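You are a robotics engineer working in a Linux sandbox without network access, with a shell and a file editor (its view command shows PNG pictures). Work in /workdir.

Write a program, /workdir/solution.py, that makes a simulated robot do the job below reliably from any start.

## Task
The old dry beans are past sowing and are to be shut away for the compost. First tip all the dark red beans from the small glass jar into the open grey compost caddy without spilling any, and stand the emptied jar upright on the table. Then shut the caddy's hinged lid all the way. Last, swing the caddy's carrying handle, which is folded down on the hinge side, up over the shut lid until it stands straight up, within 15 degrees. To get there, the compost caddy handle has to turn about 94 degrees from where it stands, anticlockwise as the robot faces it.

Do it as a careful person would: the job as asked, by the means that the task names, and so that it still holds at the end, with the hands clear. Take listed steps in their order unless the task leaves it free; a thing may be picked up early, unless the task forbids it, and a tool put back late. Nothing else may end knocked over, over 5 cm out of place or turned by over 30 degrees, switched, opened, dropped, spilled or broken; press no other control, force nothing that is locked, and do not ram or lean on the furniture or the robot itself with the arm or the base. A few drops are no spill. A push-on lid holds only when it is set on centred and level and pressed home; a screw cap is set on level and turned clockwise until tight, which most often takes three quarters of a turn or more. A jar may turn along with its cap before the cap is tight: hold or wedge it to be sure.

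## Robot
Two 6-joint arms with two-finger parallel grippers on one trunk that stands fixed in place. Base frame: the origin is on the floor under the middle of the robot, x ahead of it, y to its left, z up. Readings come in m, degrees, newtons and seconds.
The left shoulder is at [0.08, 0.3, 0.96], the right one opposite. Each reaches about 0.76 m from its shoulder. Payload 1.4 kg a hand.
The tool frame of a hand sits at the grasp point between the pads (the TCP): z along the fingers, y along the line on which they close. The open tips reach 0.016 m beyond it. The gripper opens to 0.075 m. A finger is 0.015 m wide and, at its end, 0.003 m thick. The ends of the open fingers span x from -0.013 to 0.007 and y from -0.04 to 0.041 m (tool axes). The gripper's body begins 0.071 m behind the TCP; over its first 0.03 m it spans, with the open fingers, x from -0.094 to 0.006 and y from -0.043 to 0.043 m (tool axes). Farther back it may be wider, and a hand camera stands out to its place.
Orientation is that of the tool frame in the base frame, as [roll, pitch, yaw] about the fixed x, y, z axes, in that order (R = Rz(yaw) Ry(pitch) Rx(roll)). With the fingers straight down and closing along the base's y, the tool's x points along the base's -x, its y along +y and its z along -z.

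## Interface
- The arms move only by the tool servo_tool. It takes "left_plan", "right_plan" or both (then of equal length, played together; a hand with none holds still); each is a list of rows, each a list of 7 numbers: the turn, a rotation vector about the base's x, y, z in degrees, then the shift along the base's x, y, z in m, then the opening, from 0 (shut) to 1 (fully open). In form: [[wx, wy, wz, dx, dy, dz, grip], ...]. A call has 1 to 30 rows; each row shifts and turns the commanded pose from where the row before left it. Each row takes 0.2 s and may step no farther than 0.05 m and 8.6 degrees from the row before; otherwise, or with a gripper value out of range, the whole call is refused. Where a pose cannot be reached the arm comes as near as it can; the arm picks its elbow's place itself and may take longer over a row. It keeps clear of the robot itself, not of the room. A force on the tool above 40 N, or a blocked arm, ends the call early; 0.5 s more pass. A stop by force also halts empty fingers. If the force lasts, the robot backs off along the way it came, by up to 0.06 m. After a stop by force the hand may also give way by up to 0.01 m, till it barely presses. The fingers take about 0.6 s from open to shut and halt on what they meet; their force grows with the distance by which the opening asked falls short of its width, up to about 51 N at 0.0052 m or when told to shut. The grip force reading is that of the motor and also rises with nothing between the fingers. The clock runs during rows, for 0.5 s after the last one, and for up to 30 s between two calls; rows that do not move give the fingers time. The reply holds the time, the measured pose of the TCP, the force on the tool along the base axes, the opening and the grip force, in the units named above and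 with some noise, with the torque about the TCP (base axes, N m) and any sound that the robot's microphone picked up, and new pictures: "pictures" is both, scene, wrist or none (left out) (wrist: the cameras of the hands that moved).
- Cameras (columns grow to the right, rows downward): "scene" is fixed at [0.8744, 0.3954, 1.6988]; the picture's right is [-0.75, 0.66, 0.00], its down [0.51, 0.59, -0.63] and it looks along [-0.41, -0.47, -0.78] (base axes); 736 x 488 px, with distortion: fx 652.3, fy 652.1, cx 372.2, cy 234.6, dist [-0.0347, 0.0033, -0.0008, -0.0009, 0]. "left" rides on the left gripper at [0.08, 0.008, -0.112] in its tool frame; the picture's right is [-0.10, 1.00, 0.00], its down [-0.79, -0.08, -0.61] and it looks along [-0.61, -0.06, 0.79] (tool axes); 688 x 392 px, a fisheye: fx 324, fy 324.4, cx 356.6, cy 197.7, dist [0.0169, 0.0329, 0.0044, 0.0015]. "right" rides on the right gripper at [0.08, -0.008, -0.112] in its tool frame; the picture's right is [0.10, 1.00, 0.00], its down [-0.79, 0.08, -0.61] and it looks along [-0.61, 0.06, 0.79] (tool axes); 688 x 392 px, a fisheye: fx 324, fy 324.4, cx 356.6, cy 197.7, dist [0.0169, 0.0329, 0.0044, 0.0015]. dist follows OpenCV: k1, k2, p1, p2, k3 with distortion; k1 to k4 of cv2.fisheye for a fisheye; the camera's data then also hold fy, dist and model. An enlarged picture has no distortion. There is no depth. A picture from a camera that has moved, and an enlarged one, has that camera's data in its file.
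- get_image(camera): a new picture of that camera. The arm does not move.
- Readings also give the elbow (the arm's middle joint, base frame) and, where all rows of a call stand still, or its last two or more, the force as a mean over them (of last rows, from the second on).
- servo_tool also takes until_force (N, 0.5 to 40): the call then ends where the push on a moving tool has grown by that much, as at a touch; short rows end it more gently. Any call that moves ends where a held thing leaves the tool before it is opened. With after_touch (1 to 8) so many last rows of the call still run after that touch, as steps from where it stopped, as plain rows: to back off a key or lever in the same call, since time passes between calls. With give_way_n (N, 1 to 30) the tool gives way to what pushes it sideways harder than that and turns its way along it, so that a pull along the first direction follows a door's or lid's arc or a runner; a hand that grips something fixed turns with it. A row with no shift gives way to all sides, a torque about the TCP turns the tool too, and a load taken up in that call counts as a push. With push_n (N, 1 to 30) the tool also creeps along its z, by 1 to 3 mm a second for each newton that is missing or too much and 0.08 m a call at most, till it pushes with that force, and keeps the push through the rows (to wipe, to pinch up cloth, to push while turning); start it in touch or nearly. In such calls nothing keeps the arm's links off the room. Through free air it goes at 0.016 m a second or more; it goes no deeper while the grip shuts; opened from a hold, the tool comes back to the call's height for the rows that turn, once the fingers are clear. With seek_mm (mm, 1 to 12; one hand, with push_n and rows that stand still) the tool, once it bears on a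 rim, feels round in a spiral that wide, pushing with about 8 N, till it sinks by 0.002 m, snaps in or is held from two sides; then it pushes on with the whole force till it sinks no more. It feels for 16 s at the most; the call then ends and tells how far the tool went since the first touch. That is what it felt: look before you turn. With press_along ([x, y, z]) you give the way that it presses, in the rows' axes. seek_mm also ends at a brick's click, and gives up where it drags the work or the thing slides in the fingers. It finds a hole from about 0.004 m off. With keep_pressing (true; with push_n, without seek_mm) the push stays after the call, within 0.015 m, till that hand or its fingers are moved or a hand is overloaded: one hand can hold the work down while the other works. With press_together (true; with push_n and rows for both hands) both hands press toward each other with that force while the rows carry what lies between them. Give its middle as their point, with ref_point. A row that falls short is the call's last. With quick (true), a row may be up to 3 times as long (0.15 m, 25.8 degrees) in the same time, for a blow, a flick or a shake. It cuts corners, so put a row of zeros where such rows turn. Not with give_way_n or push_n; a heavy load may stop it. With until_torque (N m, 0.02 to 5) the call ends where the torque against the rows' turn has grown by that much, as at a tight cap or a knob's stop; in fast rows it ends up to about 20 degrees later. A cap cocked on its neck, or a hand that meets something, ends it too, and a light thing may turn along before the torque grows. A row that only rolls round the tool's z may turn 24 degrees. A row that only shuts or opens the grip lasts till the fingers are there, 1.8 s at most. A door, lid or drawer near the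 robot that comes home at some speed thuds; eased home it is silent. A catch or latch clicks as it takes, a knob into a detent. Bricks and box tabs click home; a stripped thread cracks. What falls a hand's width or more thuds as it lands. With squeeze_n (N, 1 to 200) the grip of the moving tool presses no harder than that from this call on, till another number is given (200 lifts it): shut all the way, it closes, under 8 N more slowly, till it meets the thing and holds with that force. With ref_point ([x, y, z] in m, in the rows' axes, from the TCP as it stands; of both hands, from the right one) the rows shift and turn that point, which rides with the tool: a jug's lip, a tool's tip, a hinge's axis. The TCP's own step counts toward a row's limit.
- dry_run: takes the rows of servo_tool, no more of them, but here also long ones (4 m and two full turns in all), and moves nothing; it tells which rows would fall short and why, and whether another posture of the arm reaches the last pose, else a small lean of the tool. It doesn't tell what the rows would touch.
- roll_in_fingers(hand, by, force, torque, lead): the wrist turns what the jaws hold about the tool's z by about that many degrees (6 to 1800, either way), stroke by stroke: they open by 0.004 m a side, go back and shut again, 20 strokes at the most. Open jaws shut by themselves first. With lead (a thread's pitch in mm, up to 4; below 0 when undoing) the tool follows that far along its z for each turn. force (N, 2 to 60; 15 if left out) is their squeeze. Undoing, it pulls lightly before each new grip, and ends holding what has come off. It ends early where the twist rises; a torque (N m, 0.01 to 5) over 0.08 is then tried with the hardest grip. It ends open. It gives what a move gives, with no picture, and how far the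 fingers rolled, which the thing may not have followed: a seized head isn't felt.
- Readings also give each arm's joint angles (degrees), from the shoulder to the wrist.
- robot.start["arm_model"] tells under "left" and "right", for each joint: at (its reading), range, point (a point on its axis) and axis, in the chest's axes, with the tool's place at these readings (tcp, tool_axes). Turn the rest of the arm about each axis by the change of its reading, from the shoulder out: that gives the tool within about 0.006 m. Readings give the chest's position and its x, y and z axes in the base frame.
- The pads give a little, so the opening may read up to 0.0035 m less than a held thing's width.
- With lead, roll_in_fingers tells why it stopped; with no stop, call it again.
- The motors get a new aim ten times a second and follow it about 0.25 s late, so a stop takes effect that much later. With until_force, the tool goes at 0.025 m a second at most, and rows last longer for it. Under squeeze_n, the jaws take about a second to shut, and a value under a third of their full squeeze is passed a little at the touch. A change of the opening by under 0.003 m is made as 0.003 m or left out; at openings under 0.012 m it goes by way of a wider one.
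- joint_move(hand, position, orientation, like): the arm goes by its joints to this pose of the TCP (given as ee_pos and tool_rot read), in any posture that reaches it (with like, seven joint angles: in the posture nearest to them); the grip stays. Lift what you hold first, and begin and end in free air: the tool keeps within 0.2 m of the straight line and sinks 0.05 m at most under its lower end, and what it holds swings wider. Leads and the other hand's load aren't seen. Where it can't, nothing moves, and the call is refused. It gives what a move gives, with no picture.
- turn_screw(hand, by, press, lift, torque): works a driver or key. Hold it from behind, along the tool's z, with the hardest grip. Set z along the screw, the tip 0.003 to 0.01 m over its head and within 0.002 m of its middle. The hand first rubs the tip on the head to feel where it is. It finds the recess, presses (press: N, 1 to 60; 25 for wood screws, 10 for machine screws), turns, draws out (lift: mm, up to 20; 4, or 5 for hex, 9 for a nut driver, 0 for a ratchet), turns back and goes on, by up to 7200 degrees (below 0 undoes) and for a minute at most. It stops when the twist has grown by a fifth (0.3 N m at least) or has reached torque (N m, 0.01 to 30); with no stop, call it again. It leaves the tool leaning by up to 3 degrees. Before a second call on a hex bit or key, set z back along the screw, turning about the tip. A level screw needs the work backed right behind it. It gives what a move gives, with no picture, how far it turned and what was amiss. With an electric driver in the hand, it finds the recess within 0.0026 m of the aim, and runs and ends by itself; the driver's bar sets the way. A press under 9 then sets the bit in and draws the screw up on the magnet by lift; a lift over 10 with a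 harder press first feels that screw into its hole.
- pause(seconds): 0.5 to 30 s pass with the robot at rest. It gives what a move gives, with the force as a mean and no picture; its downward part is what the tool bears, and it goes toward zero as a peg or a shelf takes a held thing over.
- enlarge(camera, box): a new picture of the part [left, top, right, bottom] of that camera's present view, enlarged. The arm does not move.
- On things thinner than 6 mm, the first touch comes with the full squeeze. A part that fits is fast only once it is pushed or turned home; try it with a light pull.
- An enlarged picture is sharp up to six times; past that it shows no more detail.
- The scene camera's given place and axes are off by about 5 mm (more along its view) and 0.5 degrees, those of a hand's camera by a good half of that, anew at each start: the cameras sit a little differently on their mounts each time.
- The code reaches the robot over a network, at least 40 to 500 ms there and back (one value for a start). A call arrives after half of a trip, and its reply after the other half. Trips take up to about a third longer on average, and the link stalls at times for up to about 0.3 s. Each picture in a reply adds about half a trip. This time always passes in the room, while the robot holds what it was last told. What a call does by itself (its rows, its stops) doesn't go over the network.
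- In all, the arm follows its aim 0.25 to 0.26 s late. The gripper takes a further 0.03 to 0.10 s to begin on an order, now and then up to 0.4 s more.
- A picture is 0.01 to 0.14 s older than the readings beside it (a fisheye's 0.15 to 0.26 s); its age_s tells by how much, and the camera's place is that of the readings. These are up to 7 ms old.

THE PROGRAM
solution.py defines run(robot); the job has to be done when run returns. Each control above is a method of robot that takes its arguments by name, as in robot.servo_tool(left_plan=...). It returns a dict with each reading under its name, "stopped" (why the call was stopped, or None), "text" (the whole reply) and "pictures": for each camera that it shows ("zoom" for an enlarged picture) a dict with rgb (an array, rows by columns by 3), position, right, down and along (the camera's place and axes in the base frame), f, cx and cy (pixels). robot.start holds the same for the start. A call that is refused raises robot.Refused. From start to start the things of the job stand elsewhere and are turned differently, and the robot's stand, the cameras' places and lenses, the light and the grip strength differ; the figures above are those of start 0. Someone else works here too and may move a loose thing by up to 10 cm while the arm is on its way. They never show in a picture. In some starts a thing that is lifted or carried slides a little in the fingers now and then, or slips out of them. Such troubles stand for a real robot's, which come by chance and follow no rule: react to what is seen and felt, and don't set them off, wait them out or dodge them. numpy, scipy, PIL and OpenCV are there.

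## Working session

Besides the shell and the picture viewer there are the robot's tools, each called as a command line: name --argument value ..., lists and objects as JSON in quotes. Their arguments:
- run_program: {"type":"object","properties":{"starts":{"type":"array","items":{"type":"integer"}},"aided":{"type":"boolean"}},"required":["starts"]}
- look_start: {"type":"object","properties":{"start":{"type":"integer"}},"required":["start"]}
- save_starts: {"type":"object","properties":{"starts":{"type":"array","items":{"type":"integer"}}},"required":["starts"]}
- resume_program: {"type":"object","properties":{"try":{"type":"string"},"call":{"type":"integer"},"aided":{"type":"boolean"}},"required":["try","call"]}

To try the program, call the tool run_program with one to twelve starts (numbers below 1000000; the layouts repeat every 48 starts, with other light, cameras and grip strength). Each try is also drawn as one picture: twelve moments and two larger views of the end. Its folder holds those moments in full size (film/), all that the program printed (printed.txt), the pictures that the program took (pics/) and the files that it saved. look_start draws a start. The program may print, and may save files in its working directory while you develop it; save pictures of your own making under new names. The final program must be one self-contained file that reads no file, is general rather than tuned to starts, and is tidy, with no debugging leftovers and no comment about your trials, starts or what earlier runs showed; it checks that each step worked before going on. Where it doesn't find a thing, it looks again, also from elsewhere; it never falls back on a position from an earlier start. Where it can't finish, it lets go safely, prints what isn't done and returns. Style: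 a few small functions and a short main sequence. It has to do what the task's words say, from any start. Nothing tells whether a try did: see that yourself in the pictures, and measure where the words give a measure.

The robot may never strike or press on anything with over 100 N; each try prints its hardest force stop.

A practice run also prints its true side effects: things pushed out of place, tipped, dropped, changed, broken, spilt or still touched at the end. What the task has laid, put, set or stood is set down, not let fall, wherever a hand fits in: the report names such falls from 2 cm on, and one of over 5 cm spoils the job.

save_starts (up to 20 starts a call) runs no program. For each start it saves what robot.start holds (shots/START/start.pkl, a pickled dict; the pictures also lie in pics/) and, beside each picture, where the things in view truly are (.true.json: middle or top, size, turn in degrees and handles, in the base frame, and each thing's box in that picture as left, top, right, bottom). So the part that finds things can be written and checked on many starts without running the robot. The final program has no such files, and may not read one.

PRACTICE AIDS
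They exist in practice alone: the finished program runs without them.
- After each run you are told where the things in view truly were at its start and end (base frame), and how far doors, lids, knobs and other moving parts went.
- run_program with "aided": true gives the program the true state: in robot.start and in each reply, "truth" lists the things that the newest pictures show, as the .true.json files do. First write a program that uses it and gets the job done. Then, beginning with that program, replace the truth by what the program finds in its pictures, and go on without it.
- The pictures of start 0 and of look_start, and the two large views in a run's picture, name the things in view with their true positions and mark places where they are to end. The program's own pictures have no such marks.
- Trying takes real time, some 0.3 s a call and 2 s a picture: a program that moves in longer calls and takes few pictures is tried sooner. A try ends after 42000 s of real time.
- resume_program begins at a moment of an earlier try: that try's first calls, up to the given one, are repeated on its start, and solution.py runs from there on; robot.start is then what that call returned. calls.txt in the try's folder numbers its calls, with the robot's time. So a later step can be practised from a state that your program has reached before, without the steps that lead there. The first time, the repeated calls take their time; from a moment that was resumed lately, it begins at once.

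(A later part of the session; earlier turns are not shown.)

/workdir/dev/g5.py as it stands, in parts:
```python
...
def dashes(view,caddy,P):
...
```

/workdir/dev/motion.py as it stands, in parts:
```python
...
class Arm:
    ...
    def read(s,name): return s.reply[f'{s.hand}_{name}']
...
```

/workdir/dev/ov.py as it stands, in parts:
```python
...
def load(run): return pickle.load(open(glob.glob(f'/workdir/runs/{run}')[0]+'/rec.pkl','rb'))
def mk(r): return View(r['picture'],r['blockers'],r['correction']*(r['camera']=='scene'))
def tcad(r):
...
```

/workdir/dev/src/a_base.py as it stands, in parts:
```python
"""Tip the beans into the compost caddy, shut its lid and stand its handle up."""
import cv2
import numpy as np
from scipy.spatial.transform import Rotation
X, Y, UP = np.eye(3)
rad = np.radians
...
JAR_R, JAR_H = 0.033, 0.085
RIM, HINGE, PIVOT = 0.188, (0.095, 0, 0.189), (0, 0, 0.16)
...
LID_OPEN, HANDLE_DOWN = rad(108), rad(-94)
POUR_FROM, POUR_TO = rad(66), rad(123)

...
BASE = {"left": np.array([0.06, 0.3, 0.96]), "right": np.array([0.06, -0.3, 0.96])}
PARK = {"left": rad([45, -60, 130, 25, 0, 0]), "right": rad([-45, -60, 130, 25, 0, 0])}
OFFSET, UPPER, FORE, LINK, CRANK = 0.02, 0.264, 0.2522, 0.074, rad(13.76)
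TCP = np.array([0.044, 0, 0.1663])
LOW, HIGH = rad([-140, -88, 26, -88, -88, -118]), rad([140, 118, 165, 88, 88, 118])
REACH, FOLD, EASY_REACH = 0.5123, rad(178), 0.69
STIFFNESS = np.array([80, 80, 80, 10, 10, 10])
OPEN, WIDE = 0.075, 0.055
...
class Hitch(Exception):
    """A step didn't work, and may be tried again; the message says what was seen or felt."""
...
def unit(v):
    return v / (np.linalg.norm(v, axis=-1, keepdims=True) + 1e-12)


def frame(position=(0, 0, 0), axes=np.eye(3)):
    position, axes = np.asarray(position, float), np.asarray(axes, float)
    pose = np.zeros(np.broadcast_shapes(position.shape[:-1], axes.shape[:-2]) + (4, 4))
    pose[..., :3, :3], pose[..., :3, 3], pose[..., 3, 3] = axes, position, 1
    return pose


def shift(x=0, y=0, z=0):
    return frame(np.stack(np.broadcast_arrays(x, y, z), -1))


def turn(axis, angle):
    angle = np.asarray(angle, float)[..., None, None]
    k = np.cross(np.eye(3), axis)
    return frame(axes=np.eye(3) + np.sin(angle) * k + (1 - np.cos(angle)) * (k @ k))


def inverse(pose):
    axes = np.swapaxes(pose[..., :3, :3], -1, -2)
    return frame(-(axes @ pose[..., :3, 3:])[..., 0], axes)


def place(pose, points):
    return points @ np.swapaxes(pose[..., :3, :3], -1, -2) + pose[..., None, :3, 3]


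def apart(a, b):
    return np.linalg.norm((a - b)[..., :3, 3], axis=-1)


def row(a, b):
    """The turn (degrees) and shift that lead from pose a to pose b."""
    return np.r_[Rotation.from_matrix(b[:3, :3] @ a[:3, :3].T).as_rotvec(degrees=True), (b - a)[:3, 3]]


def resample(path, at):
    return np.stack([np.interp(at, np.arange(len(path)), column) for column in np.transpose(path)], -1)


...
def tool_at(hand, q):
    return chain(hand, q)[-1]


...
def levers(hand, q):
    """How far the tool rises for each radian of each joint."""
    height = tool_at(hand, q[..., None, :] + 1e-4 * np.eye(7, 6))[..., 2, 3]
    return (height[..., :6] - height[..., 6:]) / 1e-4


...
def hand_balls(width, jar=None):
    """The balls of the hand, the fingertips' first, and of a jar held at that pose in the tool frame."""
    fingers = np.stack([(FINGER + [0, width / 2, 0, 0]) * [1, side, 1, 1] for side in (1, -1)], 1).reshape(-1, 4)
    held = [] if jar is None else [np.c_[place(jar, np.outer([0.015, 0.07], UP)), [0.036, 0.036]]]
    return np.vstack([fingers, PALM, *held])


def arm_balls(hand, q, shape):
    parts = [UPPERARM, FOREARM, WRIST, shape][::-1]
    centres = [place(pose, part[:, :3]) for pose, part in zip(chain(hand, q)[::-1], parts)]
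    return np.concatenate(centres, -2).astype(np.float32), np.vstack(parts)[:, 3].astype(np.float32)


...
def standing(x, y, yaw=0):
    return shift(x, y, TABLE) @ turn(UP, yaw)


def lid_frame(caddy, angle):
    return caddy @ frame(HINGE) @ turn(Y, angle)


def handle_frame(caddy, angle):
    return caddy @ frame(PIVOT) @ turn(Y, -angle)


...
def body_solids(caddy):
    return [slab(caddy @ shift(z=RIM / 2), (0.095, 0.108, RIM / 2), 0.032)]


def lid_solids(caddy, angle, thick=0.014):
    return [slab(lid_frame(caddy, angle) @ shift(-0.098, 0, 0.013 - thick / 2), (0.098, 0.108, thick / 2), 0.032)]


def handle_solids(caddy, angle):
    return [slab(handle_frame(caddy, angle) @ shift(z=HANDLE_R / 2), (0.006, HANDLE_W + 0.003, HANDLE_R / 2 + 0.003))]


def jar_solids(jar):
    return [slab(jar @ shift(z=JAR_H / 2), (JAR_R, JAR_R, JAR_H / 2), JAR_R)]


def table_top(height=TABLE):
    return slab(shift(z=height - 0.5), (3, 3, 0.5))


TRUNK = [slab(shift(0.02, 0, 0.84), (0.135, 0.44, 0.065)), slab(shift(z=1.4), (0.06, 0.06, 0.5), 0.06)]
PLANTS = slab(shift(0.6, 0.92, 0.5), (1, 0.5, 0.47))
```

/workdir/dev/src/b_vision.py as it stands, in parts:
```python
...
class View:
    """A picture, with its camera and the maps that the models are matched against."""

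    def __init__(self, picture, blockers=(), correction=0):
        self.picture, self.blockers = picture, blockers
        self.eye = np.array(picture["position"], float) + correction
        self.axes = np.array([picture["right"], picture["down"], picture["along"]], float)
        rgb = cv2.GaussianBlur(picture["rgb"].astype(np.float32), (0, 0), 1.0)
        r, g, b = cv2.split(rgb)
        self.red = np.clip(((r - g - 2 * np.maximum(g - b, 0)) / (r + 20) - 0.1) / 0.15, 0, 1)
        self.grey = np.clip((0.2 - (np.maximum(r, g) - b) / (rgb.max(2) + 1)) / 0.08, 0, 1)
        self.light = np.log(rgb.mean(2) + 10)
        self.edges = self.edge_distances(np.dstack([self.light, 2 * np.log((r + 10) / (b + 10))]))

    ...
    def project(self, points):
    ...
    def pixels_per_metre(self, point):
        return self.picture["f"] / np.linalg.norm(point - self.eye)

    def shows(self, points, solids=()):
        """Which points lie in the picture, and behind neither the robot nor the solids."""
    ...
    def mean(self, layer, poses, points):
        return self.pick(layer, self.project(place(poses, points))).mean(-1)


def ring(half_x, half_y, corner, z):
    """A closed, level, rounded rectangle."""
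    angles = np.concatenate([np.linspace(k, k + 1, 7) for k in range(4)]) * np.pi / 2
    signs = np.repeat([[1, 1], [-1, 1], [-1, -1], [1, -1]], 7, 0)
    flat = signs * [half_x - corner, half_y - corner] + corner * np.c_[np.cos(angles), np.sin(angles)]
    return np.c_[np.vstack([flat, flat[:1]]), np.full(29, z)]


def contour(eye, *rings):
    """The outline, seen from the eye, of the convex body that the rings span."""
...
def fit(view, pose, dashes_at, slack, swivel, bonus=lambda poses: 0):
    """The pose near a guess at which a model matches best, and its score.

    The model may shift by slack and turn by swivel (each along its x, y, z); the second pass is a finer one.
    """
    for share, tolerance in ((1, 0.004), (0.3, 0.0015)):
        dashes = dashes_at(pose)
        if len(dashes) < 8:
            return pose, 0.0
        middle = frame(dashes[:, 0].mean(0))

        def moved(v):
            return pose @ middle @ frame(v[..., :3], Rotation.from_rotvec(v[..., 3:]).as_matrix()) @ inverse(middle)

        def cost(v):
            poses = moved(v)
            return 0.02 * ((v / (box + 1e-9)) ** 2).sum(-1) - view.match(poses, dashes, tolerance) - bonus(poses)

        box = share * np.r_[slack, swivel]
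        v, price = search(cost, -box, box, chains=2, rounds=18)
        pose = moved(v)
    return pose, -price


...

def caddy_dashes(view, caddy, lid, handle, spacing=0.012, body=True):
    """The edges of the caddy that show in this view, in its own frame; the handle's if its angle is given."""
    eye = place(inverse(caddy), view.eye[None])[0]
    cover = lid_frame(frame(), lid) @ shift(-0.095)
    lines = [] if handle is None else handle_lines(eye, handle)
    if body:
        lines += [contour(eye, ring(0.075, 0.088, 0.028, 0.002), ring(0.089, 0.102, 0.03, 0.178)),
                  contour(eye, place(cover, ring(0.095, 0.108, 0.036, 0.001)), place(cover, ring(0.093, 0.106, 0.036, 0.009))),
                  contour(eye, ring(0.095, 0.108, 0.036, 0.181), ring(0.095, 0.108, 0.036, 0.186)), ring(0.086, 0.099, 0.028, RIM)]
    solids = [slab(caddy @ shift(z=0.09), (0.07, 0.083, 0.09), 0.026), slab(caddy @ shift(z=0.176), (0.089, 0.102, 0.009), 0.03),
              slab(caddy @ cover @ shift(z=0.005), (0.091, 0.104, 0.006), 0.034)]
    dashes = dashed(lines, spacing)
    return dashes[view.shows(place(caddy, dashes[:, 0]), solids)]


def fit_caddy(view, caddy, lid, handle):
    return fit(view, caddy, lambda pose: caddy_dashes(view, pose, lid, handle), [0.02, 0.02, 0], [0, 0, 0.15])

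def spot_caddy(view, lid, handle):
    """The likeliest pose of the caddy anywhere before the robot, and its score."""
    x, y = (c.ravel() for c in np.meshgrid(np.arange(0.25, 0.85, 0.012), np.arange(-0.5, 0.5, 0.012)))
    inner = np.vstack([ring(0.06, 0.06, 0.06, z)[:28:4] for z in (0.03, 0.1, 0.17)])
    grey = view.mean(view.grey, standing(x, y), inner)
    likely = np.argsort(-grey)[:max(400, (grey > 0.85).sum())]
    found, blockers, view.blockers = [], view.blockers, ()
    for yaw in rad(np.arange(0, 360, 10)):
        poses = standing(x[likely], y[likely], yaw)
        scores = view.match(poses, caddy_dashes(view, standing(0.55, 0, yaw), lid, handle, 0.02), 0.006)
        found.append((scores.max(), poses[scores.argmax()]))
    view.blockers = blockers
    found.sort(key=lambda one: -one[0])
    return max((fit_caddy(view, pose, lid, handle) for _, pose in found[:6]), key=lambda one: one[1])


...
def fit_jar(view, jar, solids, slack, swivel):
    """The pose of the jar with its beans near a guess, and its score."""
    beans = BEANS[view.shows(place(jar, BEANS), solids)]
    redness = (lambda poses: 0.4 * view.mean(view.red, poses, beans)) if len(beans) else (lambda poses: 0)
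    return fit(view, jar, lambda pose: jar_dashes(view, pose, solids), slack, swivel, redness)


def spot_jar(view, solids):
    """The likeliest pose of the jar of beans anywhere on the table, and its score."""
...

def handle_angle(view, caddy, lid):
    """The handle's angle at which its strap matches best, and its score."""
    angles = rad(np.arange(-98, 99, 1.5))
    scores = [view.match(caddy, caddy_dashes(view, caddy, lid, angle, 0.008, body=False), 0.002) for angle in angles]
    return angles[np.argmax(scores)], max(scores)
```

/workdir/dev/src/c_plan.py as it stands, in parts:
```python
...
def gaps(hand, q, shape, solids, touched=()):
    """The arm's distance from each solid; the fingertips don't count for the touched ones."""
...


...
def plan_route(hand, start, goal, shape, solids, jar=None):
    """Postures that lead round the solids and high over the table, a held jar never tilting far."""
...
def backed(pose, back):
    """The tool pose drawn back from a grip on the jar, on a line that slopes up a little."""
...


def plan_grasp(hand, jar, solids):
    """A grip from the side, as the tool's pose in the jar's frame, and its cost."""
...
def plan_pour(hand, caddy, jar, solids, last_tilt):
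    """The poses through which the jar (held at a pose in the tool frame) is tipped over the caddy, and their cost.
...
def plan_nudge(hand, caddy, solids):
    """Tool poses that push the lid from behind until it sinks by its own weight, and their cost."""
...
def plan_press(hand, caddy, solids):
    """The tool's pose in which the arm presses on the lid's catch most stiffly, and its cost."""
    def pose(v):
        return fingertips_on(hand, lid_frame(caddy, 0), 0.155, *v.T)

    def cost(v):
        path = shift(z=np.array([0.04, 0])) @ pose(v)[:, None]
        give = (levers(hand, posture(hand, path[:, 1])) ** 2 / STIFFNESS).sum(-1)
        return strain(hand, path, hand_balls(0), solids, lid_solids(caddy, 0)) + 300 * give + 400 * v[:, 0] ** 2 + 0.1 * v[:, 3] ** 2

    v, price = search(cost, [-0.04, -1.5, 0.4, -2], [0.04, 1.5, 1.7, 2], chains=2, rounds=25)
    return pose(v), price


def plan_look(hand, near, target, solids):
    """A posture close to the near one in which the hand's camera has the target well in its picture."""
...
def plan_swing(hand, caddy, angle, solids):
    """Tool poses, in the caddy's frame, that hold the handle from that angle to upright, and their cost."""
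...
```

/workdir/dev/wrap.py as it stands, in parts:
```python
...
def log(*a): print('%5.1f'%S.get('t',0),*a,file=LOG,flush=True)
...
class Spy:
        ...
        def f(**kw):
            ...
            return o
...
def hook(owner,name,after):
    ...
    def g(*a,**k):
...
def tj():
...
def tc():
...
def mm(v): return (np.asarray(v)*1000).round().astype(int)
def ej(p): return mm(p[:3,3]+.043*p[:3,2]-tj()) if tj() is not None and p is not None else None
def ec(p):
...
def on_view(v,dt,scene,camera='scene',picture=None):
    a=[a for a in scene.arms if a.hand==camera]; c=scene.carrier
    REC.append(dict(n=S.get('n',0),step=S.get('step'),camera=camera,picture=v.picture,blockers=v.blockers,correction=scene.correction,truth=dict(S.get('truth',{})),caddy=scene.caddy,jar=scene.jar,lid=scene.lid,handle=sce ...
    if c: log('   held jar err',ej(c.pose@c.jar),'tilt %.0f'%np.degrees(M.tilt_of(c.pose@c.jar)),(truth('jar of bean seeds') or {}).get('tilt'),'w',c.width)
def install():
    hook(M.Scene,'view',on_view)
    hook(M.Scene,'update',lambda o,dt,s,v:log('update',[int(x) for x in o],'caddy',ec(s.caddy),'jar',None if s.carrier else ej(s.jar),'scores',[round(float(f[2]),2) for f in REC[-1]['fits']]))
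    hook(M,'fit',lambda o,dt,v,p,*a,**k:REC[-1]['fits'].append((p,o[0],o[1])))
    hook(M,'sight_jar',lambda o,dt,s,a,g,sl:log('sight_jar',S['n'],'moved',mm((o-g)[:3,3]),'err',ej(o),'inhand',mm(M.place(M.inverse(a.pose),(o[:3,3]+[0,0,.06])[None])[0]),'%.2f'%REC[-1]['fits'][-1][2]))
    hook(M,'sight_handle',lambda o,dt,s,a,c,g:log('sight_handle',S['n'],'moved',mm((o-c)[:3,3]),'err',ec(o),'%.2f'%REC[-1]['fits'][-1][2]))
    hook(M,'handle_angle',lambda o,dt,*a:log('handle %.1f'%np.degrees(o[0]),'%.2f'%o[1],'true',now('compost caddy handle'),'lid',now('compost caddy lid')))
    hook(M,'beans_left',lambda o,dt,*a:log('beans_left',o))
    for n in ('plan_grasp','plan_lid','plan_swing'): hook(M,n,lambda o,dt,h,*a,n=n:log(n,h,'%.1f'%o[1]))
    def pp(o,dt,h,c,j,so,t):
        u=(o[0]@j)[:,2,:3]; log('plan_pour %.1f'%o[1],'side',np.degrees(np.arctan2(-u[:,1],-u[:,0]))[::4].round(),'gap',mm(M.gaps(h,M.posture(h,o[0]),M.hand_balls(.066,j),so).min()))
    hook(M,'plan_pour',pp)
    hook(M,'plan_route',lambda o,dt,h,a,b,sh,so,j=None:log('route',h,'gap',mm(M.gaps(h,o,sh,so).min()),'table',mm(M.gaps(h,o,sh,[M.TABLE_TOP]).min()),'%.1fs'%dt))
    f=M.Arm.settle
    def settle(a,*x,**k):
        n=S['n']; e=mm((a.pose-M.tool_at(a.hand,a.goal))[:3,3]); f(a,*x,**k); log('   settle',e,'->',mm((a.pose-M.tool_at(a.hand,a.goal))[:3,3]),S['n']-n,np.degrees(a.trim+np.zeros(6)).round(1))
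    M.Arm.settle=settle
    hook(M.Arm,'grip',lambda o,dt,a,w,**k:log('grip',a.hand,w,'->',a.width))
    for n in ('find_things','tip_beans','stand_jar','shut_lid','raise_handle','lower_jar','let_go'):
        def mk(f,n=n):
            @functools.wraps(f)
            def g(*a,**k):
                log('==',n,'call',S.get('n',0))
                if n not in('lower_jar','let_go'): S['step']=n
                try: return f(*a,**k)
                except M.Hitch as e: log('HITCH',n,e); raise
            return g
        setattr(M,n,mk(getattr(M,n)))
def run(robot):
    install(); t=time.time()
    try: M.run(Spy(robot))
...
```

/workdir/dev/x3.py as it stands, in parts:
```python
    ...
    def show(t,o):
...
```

```bash
cd /workdir/dev; python - <<'E'
def sub(f,a,b,n=1):
    s=open(f).read(); assert s.count(a)>=1,(f,a); open(f,'w').write(s.replace(a,b,n))
C='src/c_plan.py'
sub(C,'lid_frame(caddy, 0), 0.155, *v.T)','lid_frame(caddy, 0), *v.T)')
sub(C,'''lid_solids(caddy, 0)) + 300 * give + 400 * v[:, 0] ** 2 + 0.1 * v[:, 3] ** 2''','''lid_solids(caddy, 0)) + 8 * give / v[:, 0] ** 2 + 400 * v[:, 1] ** 2''')
sub(C,'[-0.04, -1.5, 0.4, -2], [0.04, 1.5, 1.7, 2], chains=2, rounds=25','[0.11, -0.04, -1.5, 0.4, -2], [0.157, 0.04, 1.5, 1.7, 2], chains=2, rounds=30')
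B='src/b_vision.py'
sub(B,'''    def __init__(self, picture, blockers=(), correction=0):
        self.picture, self.blockers = picture, blockers
        self.eye = np.array(picture["position"], float) + correction''','''    def __init__(self, picture, blockers):
        self.picture, self.blockers = picture, blockers
        self.eye = np.array(picture["position"], float)''')
sub(B,'np.log(rgb.mean(2) + 10)','np.log(rgb.mean(2) + 15)')
sub(B,'np.log((r + 10) / (b + 10))','np.log((r + 15) / (b + 15))')
sub(B,'for share, tolerance in ((1, 0.004), (0.3, 0.0015)):','for share, tolerance in ((1, 0.004), (0.4, 0.0015)):')
sub(B,'chains=2, rounds=18','chains=3, rounds=20')
sub(B,'''def caddy_dashes(view, caddy, lid, handle, spacing=0.012, body=True):''','''def caddy_dashes(view, caddy, lid, handle, spacing=0.012, body=True, hidden_by=()):''')
sub(B,'''    return dashes[view.shows(place(caddy, dashes[:, 0]), solids)]


def fit_caddy''','''    return dashes[view.shows(place(caddy, dashes[:, 0]), [*solids, *hidden_by])]


def fit_caddy''')
sub(B,'''def spot_caddy(''','''def fit_near_caddy(view, caddy, lid, handle, slack, hidden_by=()):
    """The caddy's pose in a hand camera's view, and its score; the hand's own errors make it seem to lean."""
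    top = np.vstack([ring(half, half, 0.02, RIM)[:28:2] for half in (0.03, 0.055, 0.075)])
    top = top[view.shows(place(caddy, top), hidden_by)]
    greyness = (lambda poses: 0.3 * view.mean(view.grey, poses, top)) if len(top) else (lambda poses: 0.2)
    return fit(view, caddy, lambda pose: caddy_dashes(view, pose, lid, handle, 0.005, True, hidden_by), [slack] * 3, [3 * slack] * 3, greyness)


def spot_caddy(''')
sub(B,'''def handle_angle(''','''def bean_area(view, jar):
    """How much of the jar's inside is bean red, in square metres."""
    inside = np.zeros(view.red.shape, np.uint8)
    corners = np.stack(view.project(place(jar, contour(place(inverse(jar), view.eye[None])[0], ring(0.03, 0.03, 0.03, 0), ring(0.03, 0.03, 0.03, 0.03)))), -1)
    cv2.fillConvexPoly(inside, corners.astype(np.int32), 1)
    blobs = cv2.morphologyEx(inside * (view.red > 0.5), cv2.MORPH_OPEN, np.ones((5, 5)))
    return blobs.sum() / view.pixels_per_metre(jar[:3, 3]) ** 2


def handle_angle(''')
E
cat > src/d_motion.py <<'E'
from b_vision import *
from c_plan import *


# ---------------------------------------------------------------- moving

class Arm:
    """One arm. Its goal is the posture wanted; its aim lies off that by what the soft joints give."""

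    def __init__(self, robot, hand):
        self.robot, self.hand, self.reply = robot, hand, robot.start
        self.goal = self.aim = self.posture
        self.trim, self.load, self.opening, self.jar, self.clicked = 0, 0.0, OPEN, None, False

    @property
    def pose(self):
        axes = Rotation.from_euler("xyz", self.reply[self.hand + "_tool_rot"], degrees=True).as_matrix()
        return frame(self.reply[self.hand + "_ee_pos"], axes)

    @property
    def posture(self):
        return posture(self.hand, self.pose)

    @property
    def target(self):
        return tool_at(self.hand, self.goal)

    @property
    def width(self):
        return self.reply[self.hand + "_gripper_width"]

    @property
    def shape(self):
        return hand_balls(self.width, self.jar)

    def send(self, rows, **options):
        rows = [[*map(float, step), self.opening / OPEN] for step in rows]
        self.reply = self.robot.servo_tool(**{self.hand + "_plan": rows}, **options)
        self.clicked |= "click" in self.reply["text"]
        if self.reply["stopped"] or "out of reach" in self.reply["text"]:
            self.goal, self.aim, self.trim = self.posture, self.posture, 0
            raise Hitch(f"the {self.hand} arm {self.reply['stopped'] or 'fell short of a pose'}")

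    def follow(self, path, pace=1.0):
        """Go through these postures, easing in and out."""
        self.goal, path = path[-1], resample([self.goal, *path], np.linspace(0, len(path), 4 * len(path) + 4))
        aims = np.vstack([self.aim, np.clip(path + self.load * levers(self.hand, path) / STIFFNESS + self.trim, LOW, HIGH)])
        poses = tool_at(self.hand, aims)
        sizes = [max(np.linalg.norm(step[:3]) / 7, np.linalg.norm(step[3:]) / 0.04, 1e-6) for step in map(row, poses, poses[1:])]
        run = np.r_[0, np.cumsum(sizes)]
        t = np.linspace(0, 1, int(1.5 * run[-1] / pace) + 3)
        poses = tool_at(self.hand, resample(aims, np.interp(run[-1] * t * t * (3 - 2 * t), run, np.arange(len(run)))))
        rows = list(map(row, poses, poses[1:]))
        for part in np.array_split(rows, -(-len(rows) // 30)):
            self.send(part)
        self.aim = aims[-1]

    def glide(self, pose, pace=0.4):
        """Go to a pose in a straight line."""
        start = self.target
        steps = np.outer(np.linspace(0.2, 1, 5), row(start, pose))
        axes = Rotation.from_rotvec(steps[:, :3], degrees=True).as_matrix() @ start[:3, :3]
        self.follow(posture(self.hand, frame(start[:3, 3] + steps[:, 3:], axes)), pace)

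    def travel(self, goal, solids, pace=1.0):
        """Go to a posture round the solids."""
        self.trim = 0
        self.follow(plan_route(self.hand, self.goal, goal, self.shape, solids, self.jar), pace)

    def settle(self, within=0.003):
        """Trim the aim until friction and sag no longer keep the tool from its goal."""
        for gain in (0.8, 1.0, 1.2, 1.2, 1.2, 1.2):
            if apart(self.pose, self.target) < within:
                return
            self.trim = np.clip(self.trim + gain * (self.goal - self.posture), -0.06, 0.06)
            self.follow([self.goal])

    def relax(self):
        """Stop pushing on whatever the tool touches."""
        self.goal, self.trim, self.load = self.posture, 0, 0.0
        self.follow([self.goal])

    def grip(self, opening, squeeze=200):
        self.opening = opening
        self.send(np.zeros((3, 6)), squeeze_n=squeeze)

    def park(self, solids):
        if np.abs(self.goal - PARK[self.hand]).max() < 0.01:
            return
        self.travel(PARK[self.hand], solids)
        angles = Rotation.from_matrix(self.target[:3, :3]).as_euler("xyz", degrees=True)
        self.reply = self.robot.joint_move(hand=self.hand, position=self.target[:3, 3].tolist(), orientation=angles.tolist())


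class Scene:
    """The robot's arms, and what it knows of the caddy and the jar."""

    def __init__(self, robot):
        self.robot, self.arms = robot, [Arm(robot, hand) for hand in BASE]
        self.caddy = self.jar = None
        self.lid, self.handle, self.last_tilt = LID_OPEN, HANDLE_DOWN, POUR_TO

    @property
    def carrier(self):
        return next((arm for arm in self.arms if arm.jar is not None), None)

    def solids(self, lid=True, handle=True, jar=True):
        solids = []
        if self.caddy is not None:
            solids += body_solids(self.caddy) + lid * lid_solids(self.caddy, self.lid) + handle * handle_solids(self.caddy, self.handle)
        if jar and self.jar is not None and not self.carrier:
            solids += jar_solids(self.jar)
        return solids + TRUNK + [PLANTS]

    def view(self, camera="scene", picture=None):
        picture = picture or self.robot.get_image(camera=camera)["pictures"][camera]
        return View(picture, [arm_balls(arm.hand, arm.posture, hand_balls(arm.width)) for arm in self.arms])

    def close_up(self, view, centre, radius):
        u, v = view.project(centre)
        half = radius * view.pixels_per_metre(centre)
        rows, columns = view.light.shape
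        box = np.clip([u - 1.5 * half, v - half, u + 1.5 * half, v + half], 0, [columns, rows] * 2)
        return self.view(picture=self.robot.enlarge(camera="scene", box=box.astype(int).tolist())["pictures"]["zoom"])

    def update(self, view, things):
        """Bring these things ("caddy", "jar") up to date from a view; return those that it doesn't show."""
        missing = set(things)
        if "caddy" in things:
            pose, score = (None, 0) if self.caddy is None else fit_caddy(view, self.caddy, self.lid, self.handle)
            if score < 0.45:
                pose, score = max((pose, score + 0.02), spot_caddy(view, self.lid, self.handle), key=lambda one: one[1])
            if score > 0.38:
                self.caddy, missing = pose, missing - {"caddy"}
        if "jar" in things:
            pose, score = spot_jar(view, self.solids(handle=False, jar=False))
            if score > 0.6:
                self.jar, missing = pose, missing - {"jar"}
        return missing

    def confirm(self, *things):
        """Look again, and object if one of the things has been moved."""
        before = [getattr(self, name) for name in things]
        self.update(self.view(), things)
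        for name, pose in zip(things, before):
            if apart(pose, getattr(self, name)) > 0.015:
                raise Hitch(f"the {name} has moved")

    def locate(self, *things):
        """Find the things: from the scene camera, then with the arms out of its way, then through each hand."""
        missing = self.update(self.view(), things)
        if missing and not self.carrier:
            self.park()
            missing = self.update(self.view(), missing)
            for bearing, lookout, (arm, inward) in product(rad([10, -25, 40]), LOOKOUTS, zip(self.arms[::-1], (1, -1))):
                goal = np.r_[inward * bearing, lookout]
                if missing and gaps(arm.hand, goal, arm.shape, self.solids()).min() > 0.04:
                    arm.travel(goal, self.solids())
                    missing = self.update(self.view(arm.hand), missing)
                    arm.park(self.solids())
        if missing:
            raise Hitch("no camera shows the " + " and the ".join(missing))

    def park(self, but=None):
        for arm in self.arms:
            if arm is not but:
                arm.park(self.solids())

    def cheapest(self, plan):
        """The arm for which plan(hand) costs least, and that plan; the other arm makes way."""
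        arm, (poses, cost) = min(((arm, plan(arm.hand)) for arm in self.arms), key=lambda pair: pair[1][1])
        if cost > 60:
            raise Hitch("neither arm reaches there")
        self.park(but=arm)
        return arm, poses


# ---------------------------------------------------------------- the jar

def sight_jar(scene, arm, guess, slack, least=0.55):
    """Where the standing jar is, as the hand's own camera sees it."""
    view, solids = scene.view(arm.hand), scene.solids(handle=False, jar=False)
    pose, score = fit_jar(view, guess, solids, [slack, slack, 0.025], [0.06, 0.06, 0])
    if score < least:
        raise Hitch("the jar doesn't stand where the hand expects it")
    return frame(place(pose, 0.06 * UP[None])[0] - 0.06 * UP)


def between_pads(jar):
    """A jar's pose in the tool frame, lined up as the pads hold it, with its x pointing away from the hand."""
    middle, axis = place(jar, 0.06 * UP[None])[0] * [1, 0, 1], unit(jar[:3, 2] * [1, 0, 1])
    return frame(middle - 0.06 * axis, np.array([np.cross(Y, axis), Y, axis]).T)


def sight_held_jar(arm, view):
    """Note how the jar now sits in the fingers."""
    pose, score = fit_jar(view, arm.pose @ arm.jar, [], [0.012, 0.006, 0.015], [0.03, 0.2, 0])
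    if score > 0.5:
        arm.jar = between_pads(inverse(arm.pose) @ pose)


def take_jar(scene):
    """Close a hand on the jar, steering by its camera, and lift it just off the table; return the arm."""
    scene.locate("caddy", "jar")
    arm, hold = scene.cheapest(lambda hand: plan_grasp(hand, scene.jar, scene.solids(jar=False)))
    arm.grip(OPEN)
    arm.travel(posture(arm.hand, shift(z=0.07) @ backed(scene.jar @ hold, 0.15) @ turn(Y, rad(25))), scene.solids())
    scene.confirm("caddy", "jar")
    jar = sight_jar(scene, arm, scene.jar, 0.04)
    arm.glide(backed(standing(*jar[:2, 3]) @ hold, 0.1), pace=0.7)
    try:
        for back, slack in ((0.09, 0.03), (0.045, 0.015), (0, 0.008)):
            arm.glide(backed(jar @ hold, back))
            arm.settle()
            jar = sight_jar(scene, arm, jar, slack)
            if back > 0.05:
                hold, _ = plan_grasp(arm.hand, jar, scene.solids(jar=False))
        arm.glide(jar @ hold)
        arm.settle()
        arm.grip(0)
        if not 0.055 < arm.width < 0.071:
            raise Hitch("the fingers have missed the jar")
        jar = sight_jar(scene, arm, jar, 0.008)
    except Hitch:
        let_go(arm)
        raise
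    arm.jar = between_pads(inverse(arm.pose) @ jar)
    scene.jar, arm.load, arm.trim = arm.pose @ arm.jar, FULL_JAR, 0
    arm.glide(shift(z=0.02) @ backed(arm.pose, 0.004), pace=0.2)
    arm.settle(0.007)
    return arm


def let_go(arm):
    arm.jar, arm.load = None, 0.0
    arm.grip(OPEN)
    arm.glide(backed(arm.target, 0.09))
    arm.glide(shift(z=0.05) @ backed(arm.target, 0.02))


def set_down(scene, arm):
    """Lower the jar onto its place until the table bears it, and let go."""
    rock = scene.jar @ shift(JAR_R) @ turn(Y, rad(np.arange(0, 16))) @ shift(-JAR_R) @ inverse(arm.jar)
    clear = gaps(arm.hand, posture(arm.hand, rock), hand_balls(arm.width), [table_top(scene.jar[2, 3])])[:, 0]
    down = rock[np.argmax(clear >= min(0.004, clear.max()))]
    arm.glide(shift(z=0.02) @ down)
    arm.settle()
    arm.load = 0.0
    for depth in (0.003, 0.008, 0.013, 0.018):
        arm.glide(shift(z=-depth) @ down, pace=0.1)
        if arm.pose[2, 3] < down[2, 3] + 0.002:
            break
    arm.relax()
    let_go(arm)


def pick_up(scene):
    """Lift the jar; one that only the fingertips reach is first stood nearer and taken again."""
    arm = take_jar(scene)
    out = (scene.jar[:3, 3] - BASE[arm.hand]) * [1, 1, 0]
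    if np.linalg.norm(out) > EASY_REACH + 0.04:
        scene.jar = frame(EASY_REACH * unit(out) - out) @ scene.jar
        set_down(scene, arm)
        arm = take_jar(scene)
    arm.glide(shift(z=0.03) @ backed(arm.target, 0.015))
    return arm


def sight_caddy(scene, arm, view, caddy, point, slack):
    """The caddy's pose, shifted so that a point of it lies where the hand's own camera sees it."""
    held = [] if arm.jar is None else jar_solids(arm.pose @ arm.jar)
    pose, score = fit_near_caddy(view, caddy, scene.lid, scene.handle, slack, held)
    if score < 0.5:
        raise Hitch("the caddy doesn't stand where the hand expects it")
    return frame(place(pose, point[None])[0] - place(caddy, point[None])[0]) @ caddy


def pour(scene, arm):
    """Tip the jar over the caddy's opening, slowly, and right it again."""
    sight_held_jar(arm, scene.view(arm.hand))
    jars, _ = plan_pour(arm.hand, scene.caddy, arm.jar, scene.solids(), scene.last_tilt)
    arm.travel(posture(arm.hand, jars[0] @ inverse(arm.jar)), scene.solids(), pace=0.7)
    arm.settle(0.006)
    scene.confirm("caddy")
    view = scene.view(arm.hand)
    sight_held_jar(arm, view)
    caddy = sight_caddy(scene, arm, view, scene.caddy, RIM * UP, 0.025)
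    path = posture(arm.hand, caddy @ inverse(scene.caddy) @ jars @ inverse(arm.jar))
    for part, pace in ((path[:5], 0.4), (path[5:11], 0.25), (path[11:], 0.15)):
        arm.follow(part, pace)
        arm.settle(0.006)
        scene.view(arm.hand)
    arm.load = EMPTY_JAR
    arm.send(np.zeros((6, 6)))
    arm.follow(path[::-1], pace=0.6)


def carry_back(scene, arm):
    arm.travel(posture(arm.hand, shift(z=0.05) @ backed(scene.jar @ inverse(arm.jar), 0.02)), scene.solids(), pace=0.7)


def tip_beans(scene):
    arm = scene.carrier or pick_up(scene)
    pour(scene, arm)
    carry_back(scene, arm)
    view = scene.view(arm.hand)
    sight_held_jar(arm, view)
    if bean_area(view, arm.pose @ arm.jar) > 1e-4:
        scene.last_tilt += rad(4)
        raise Hitch("there are beans left in the jar")


def stand_jar(scene):
    arm = scene.carrier
    if arm:
        set_down(scene, arm)
        sight_jar(scene, arm, scene.jar, 0.03, least=0.2)


# ---------------------------------------------------------------- the lid and the handle

def nudge_lid(scene):
    scene.locate("caddy")
    arm, poses = scene.cheapest(lambda hand: plan_nudge(hand, scene.caddy, scene.solids(lid=False) + [table_top()]))
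    path = posture(arm.hand, poses)
    arm.grip(0)
    arm.travel(path[0], scene.solids())
    scene.confirm("caddy")
    arm.follow(path[1:], pace=0.5)
    view = scene.view()
    scene.lid = max((0, LID_OPEN), key=lambda lid: fit_caddy(view, scene.caddy, lid, scene.handle)[1])
    if scene.lid:
        arm.follow(path[::-1], pace=0.5)
        raise Hitch("the lid hasn't come down")


def press_lid(scene):
    if any(arm.clicked for arm in scene.arms):
        return
    scene.locate("caddy")
    arm, pose = scene.cheapest(lambda hand: plan_press(hand, scene.caddy, scene.solids(lid=False) + [table_top()]))
    arm.grip(0)
    arm.travel(posture(arm.hand, shift(z=0.04) @ pose), scene.solids())
    scene.confirm("caddy")
    try:
        arm.glide(pose, pace=0.2)
        for force in (3, 6, 9, 12, 16, 21, 27, 34):
            if not arm.clicked:
                arm.load = -force
                arm.follow([arm.goal], pace=0.3)
    finally:
        arm.load = 0.0
        arm.glide(shift(z=0.05) @ pose)
    if not arm.clicked:
        raise Hitch("the lid's catch hasn't clicked")


def measure_handle(scene):
    view = scene.view()
    scene.update(view, ["caddy"])
    view = scene.close_up(view, scene.caddy[:3, 3] + 0.18 * UP, 0.2)
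    scene.handle, _ = handle_angle(view, fit_caddy(view, scene.caddy, scene.lid, None)[0], scene.lid)
    return scene.handle


def take_handle(scene):
    """Pinch the handle's strap, steering by the hand's camera; return the arm, the caddy's pose for it and the swing."""
    arm, swing = scene.cheapest(lambda hand: plan_swing(hand, scene.caddy, scene.handle, scene.solids(handle=False) + [table_top()]))
    before, point = swing[0] @ shift(z=-0.06), swing[0][:3, 3]
    arm.grip(WIDE)
    near = posture(arm.hand, scene.caddy @ before)
    arm.travel(plan_look(arm.hand, near, scene.caddy[:3, 3] + 0.15 * UP, scene.solids() + [table_top()]), scene.solids())
    scene.confirm("caddy")
    caddy = sight_caddy(scene, arm, scene.view(arm.hand), scene.caddy, point, 0.03)
    arm.travel(posture(arm.hand, caddy @ before), scene.solids())
    arm.glide(caddy @ swing[0] @ shift(z=-0.035))
    arm.settle()
    scene.view(arm.hand)
    arm.glide(caddy @ swing[0])
    arm.settle()
    scene.view(arm.hand)
    arm.grip(0, squeeze=10)
    return arm, caddy, swing


def raise_handle(scene):
    scene.park()
    if abs(measure_handle(scene)) < rad(9):
        return
    arm, caddy, swing = take_handle(scene)
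    try:
        if not 0.003 < arm.width < 0.025:
            raise Hitch("the fingers have missed the handle")
        arm.follow(posture(arm.hand, caddy @ swing[1:]), pace=0.4)
        scene.handle = 0
        for _ in range(3):
            arm.settle(0.005)
            if not rad(3) < abs(measure_handle(scene)) < rad(25):
                break
            arm.glide(handle_frame(caddy, -scene.handle) @ inverse(handle_frame(caddy, 0)) @ arm.target, pace=0.3)
    finally:
        arm.grip(WIDE)
        arm.glide(arm.target @ shift(z=-0.06))
    scene.park()
    if abs(measure_handle(scene)) > rad(9):
        raise Hitch("the handle doesn't stand straight up")


# ---------------------------------------------------------------- the job

def clear_view(scene):
    scene.update(scene.view(picture=scene.robot.start["pictures"]["scene"]), ["caddy", "jar"])
    scene.park()


def withdraw(scene):
    if scene.carrier:
        carry_back(scene, scene.carrier)
        set_down(scene, scene.carrier)
    scene.park()


def persist(step, scene, tries=6):
    """Try a step until it works; say whether it did."""
    for _ in range(tries):
        try:
            arm = scene.carrier
            if arm and arm.width < 0.05:
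                arm.jar, arm.load = None, 0.0
                arm.glide(shift(z=0.04) @ arm.target)
                let_go(arm)
            step(scene)
            return True
        except (Hitch, scene.robot.Refused) as hitch:
            print(f"{step.__name__}: {hitch}")
    return False


STEPS = [(clear_view, "moving the arms out of the camera's way"), (tip_beans, "tipping all the beans into the caddy"),
         (stand_jar, "standing the jar on the table"), (nudge_lid, "lowering the lid"), (press_lid, "pressing the lid shut"),
         (raise_handle, "standing the handle straight up")]


def run(robot):
    scene = Scene(robot)
    for done, (step, _) in enumerate(STEPS):
        if not persist(step, scene):
            print("Not done:", "; ".join(words for _, words in STEPS[done:]))
            break
    persist(withdraw, scene)
E
python - <<'E'
def sub(f,a,b,n=1):
    s=open(f).read(); assert s.count(a)>=1,(f,a); open(f,'w').write(s.replace(a,b,n))
A='/workdir/dev/src/a_base.py'
sub(A,'import cv2\n','from itertools import product\n\nimport cv2\n')
sub(A,'OFFSET, UPPER,','LOOKOUTS = rad([[0, 80, 70, 0, 0], [5, 80, 85, 0, 0]])\nOFFSET, UPPER,')
sub(A,'POUR_FROM, POUR_TO =','FULL_JAR, EMPTY_JAR = 2.2, 1.2\nPOUR_FROM, POUR_TO =')
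sub('/workdir/dev/src/b_vision.py','angles = rad(np.arange(-98, 99, 1.5))','angles = np.linspace(HANDLE_DOWN, -HANDLE_DOWN, 127)')
W='/workdir/dev/wrap.py'
sub(W,"correction=scene.correction,","correction=0,")
sub(W,"    hook(M.Scene,'update',lambda o,dt,s,v:log('update',[int(x) for x in o],","    hook(M.Scene,'update',lambda o,dt,s,v,th:log('update',S.get('n'),sorted(th),'missing',sorted(o),")
sub(W,"lambda o,dt,s,a,g,sl:","lambda o,dt,s,a,g,sl,least=0:")
sub(W,"    hook(M,'sight_handle',lambda o,dt,s,a,c,g:log('sight_handle',S['n'],'moved',mm((o-c)[:3,3]),'err',ec(o),'%.2f'%REC[-1]['fits'][-1][2]))",
"""    hook(M,'sight_caddy',lambda o,dt,s,a,v,c,g,sl:log('sight_caddy',S['n'],'moved',mm((o-c)[:3,3]),'err',ec(o),'%.2f'%REC[-1]['fits'][-1][2],'rel',ej(a.pose@a.jar)-ec(o)[:3] if a.jar is not None and tj() is not None and tc() is not None else ''))
    def hj(o,dt,a,v):
        h=M.inverse(a.jar); log('held: pitch %.0f h %.0f d %.0f'%(np.degrees(-np.arcsin(h[2,2])),h[2,3]*1e3,h[0,3]*1e3),'%.2f'%(REC[-1]['fits'] or [[0,0,0]])[-1][2])
    hook(M,'sight_held_jar',hj)""")
sub(W,"hook(M,'beans_left',lambda o,dt,*a:log('beans_left',o))","hook(M,'bean_area',lambda o,dt,*a:log('bean_area %.0f mm2'%(o*1e6)))")
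sub(W,"('plan_grasp','plan_lid','plan_swing')","('plan_grasp','plan_nudge','plan_press','plan_swing')")
sub(W,"u=(o[0]@j)[:,2,:3]","u=o[0][:,2,:3]")
sub(W,"M.posture(h,o[0]),M.hand_balls(.066,j)","M.posture(h,o[0]@M.inverse(j)),M.hand_balls(.066,j)")
sub(W,"[M.TABLE_TOP]","[M.table_top()]")
sub(W,"""    for n in ('find_things','tip_beans','stand_jar','shut_lid','raise_handle','lower_jar','let_go'):""","""    for n in ('clear_view','tip_beans','stand_jar','nudge_lid','press_lid','raise_handle','withdraw','set_down','let_go'):""")
sub(W,"if n not in('lower_jar','let_go')","if n not in('set_down','let_go')")
sub(W,"        setattr(M,n,mk(getattr(M,n)))\n","        setattr(M,n,mk(getattr(M,n)))\n    M.STEPS[:]=[(getattr(M,f.__name__),w) for f,w in M.STEPS]\n")
sub('/workdir/dev/ov.py',"View(r['picture'],r['blockers'],r['correction']*(r['camera']=='scene'))","View(r['picture'],r['blockers'])")
E
python build.py; python -c "import main"; cat > ../solution.py <<'E'
import sys; sys.path.insert(0,'/workdir/dev')
from wrap import run
E
```

```text
(no output)
```

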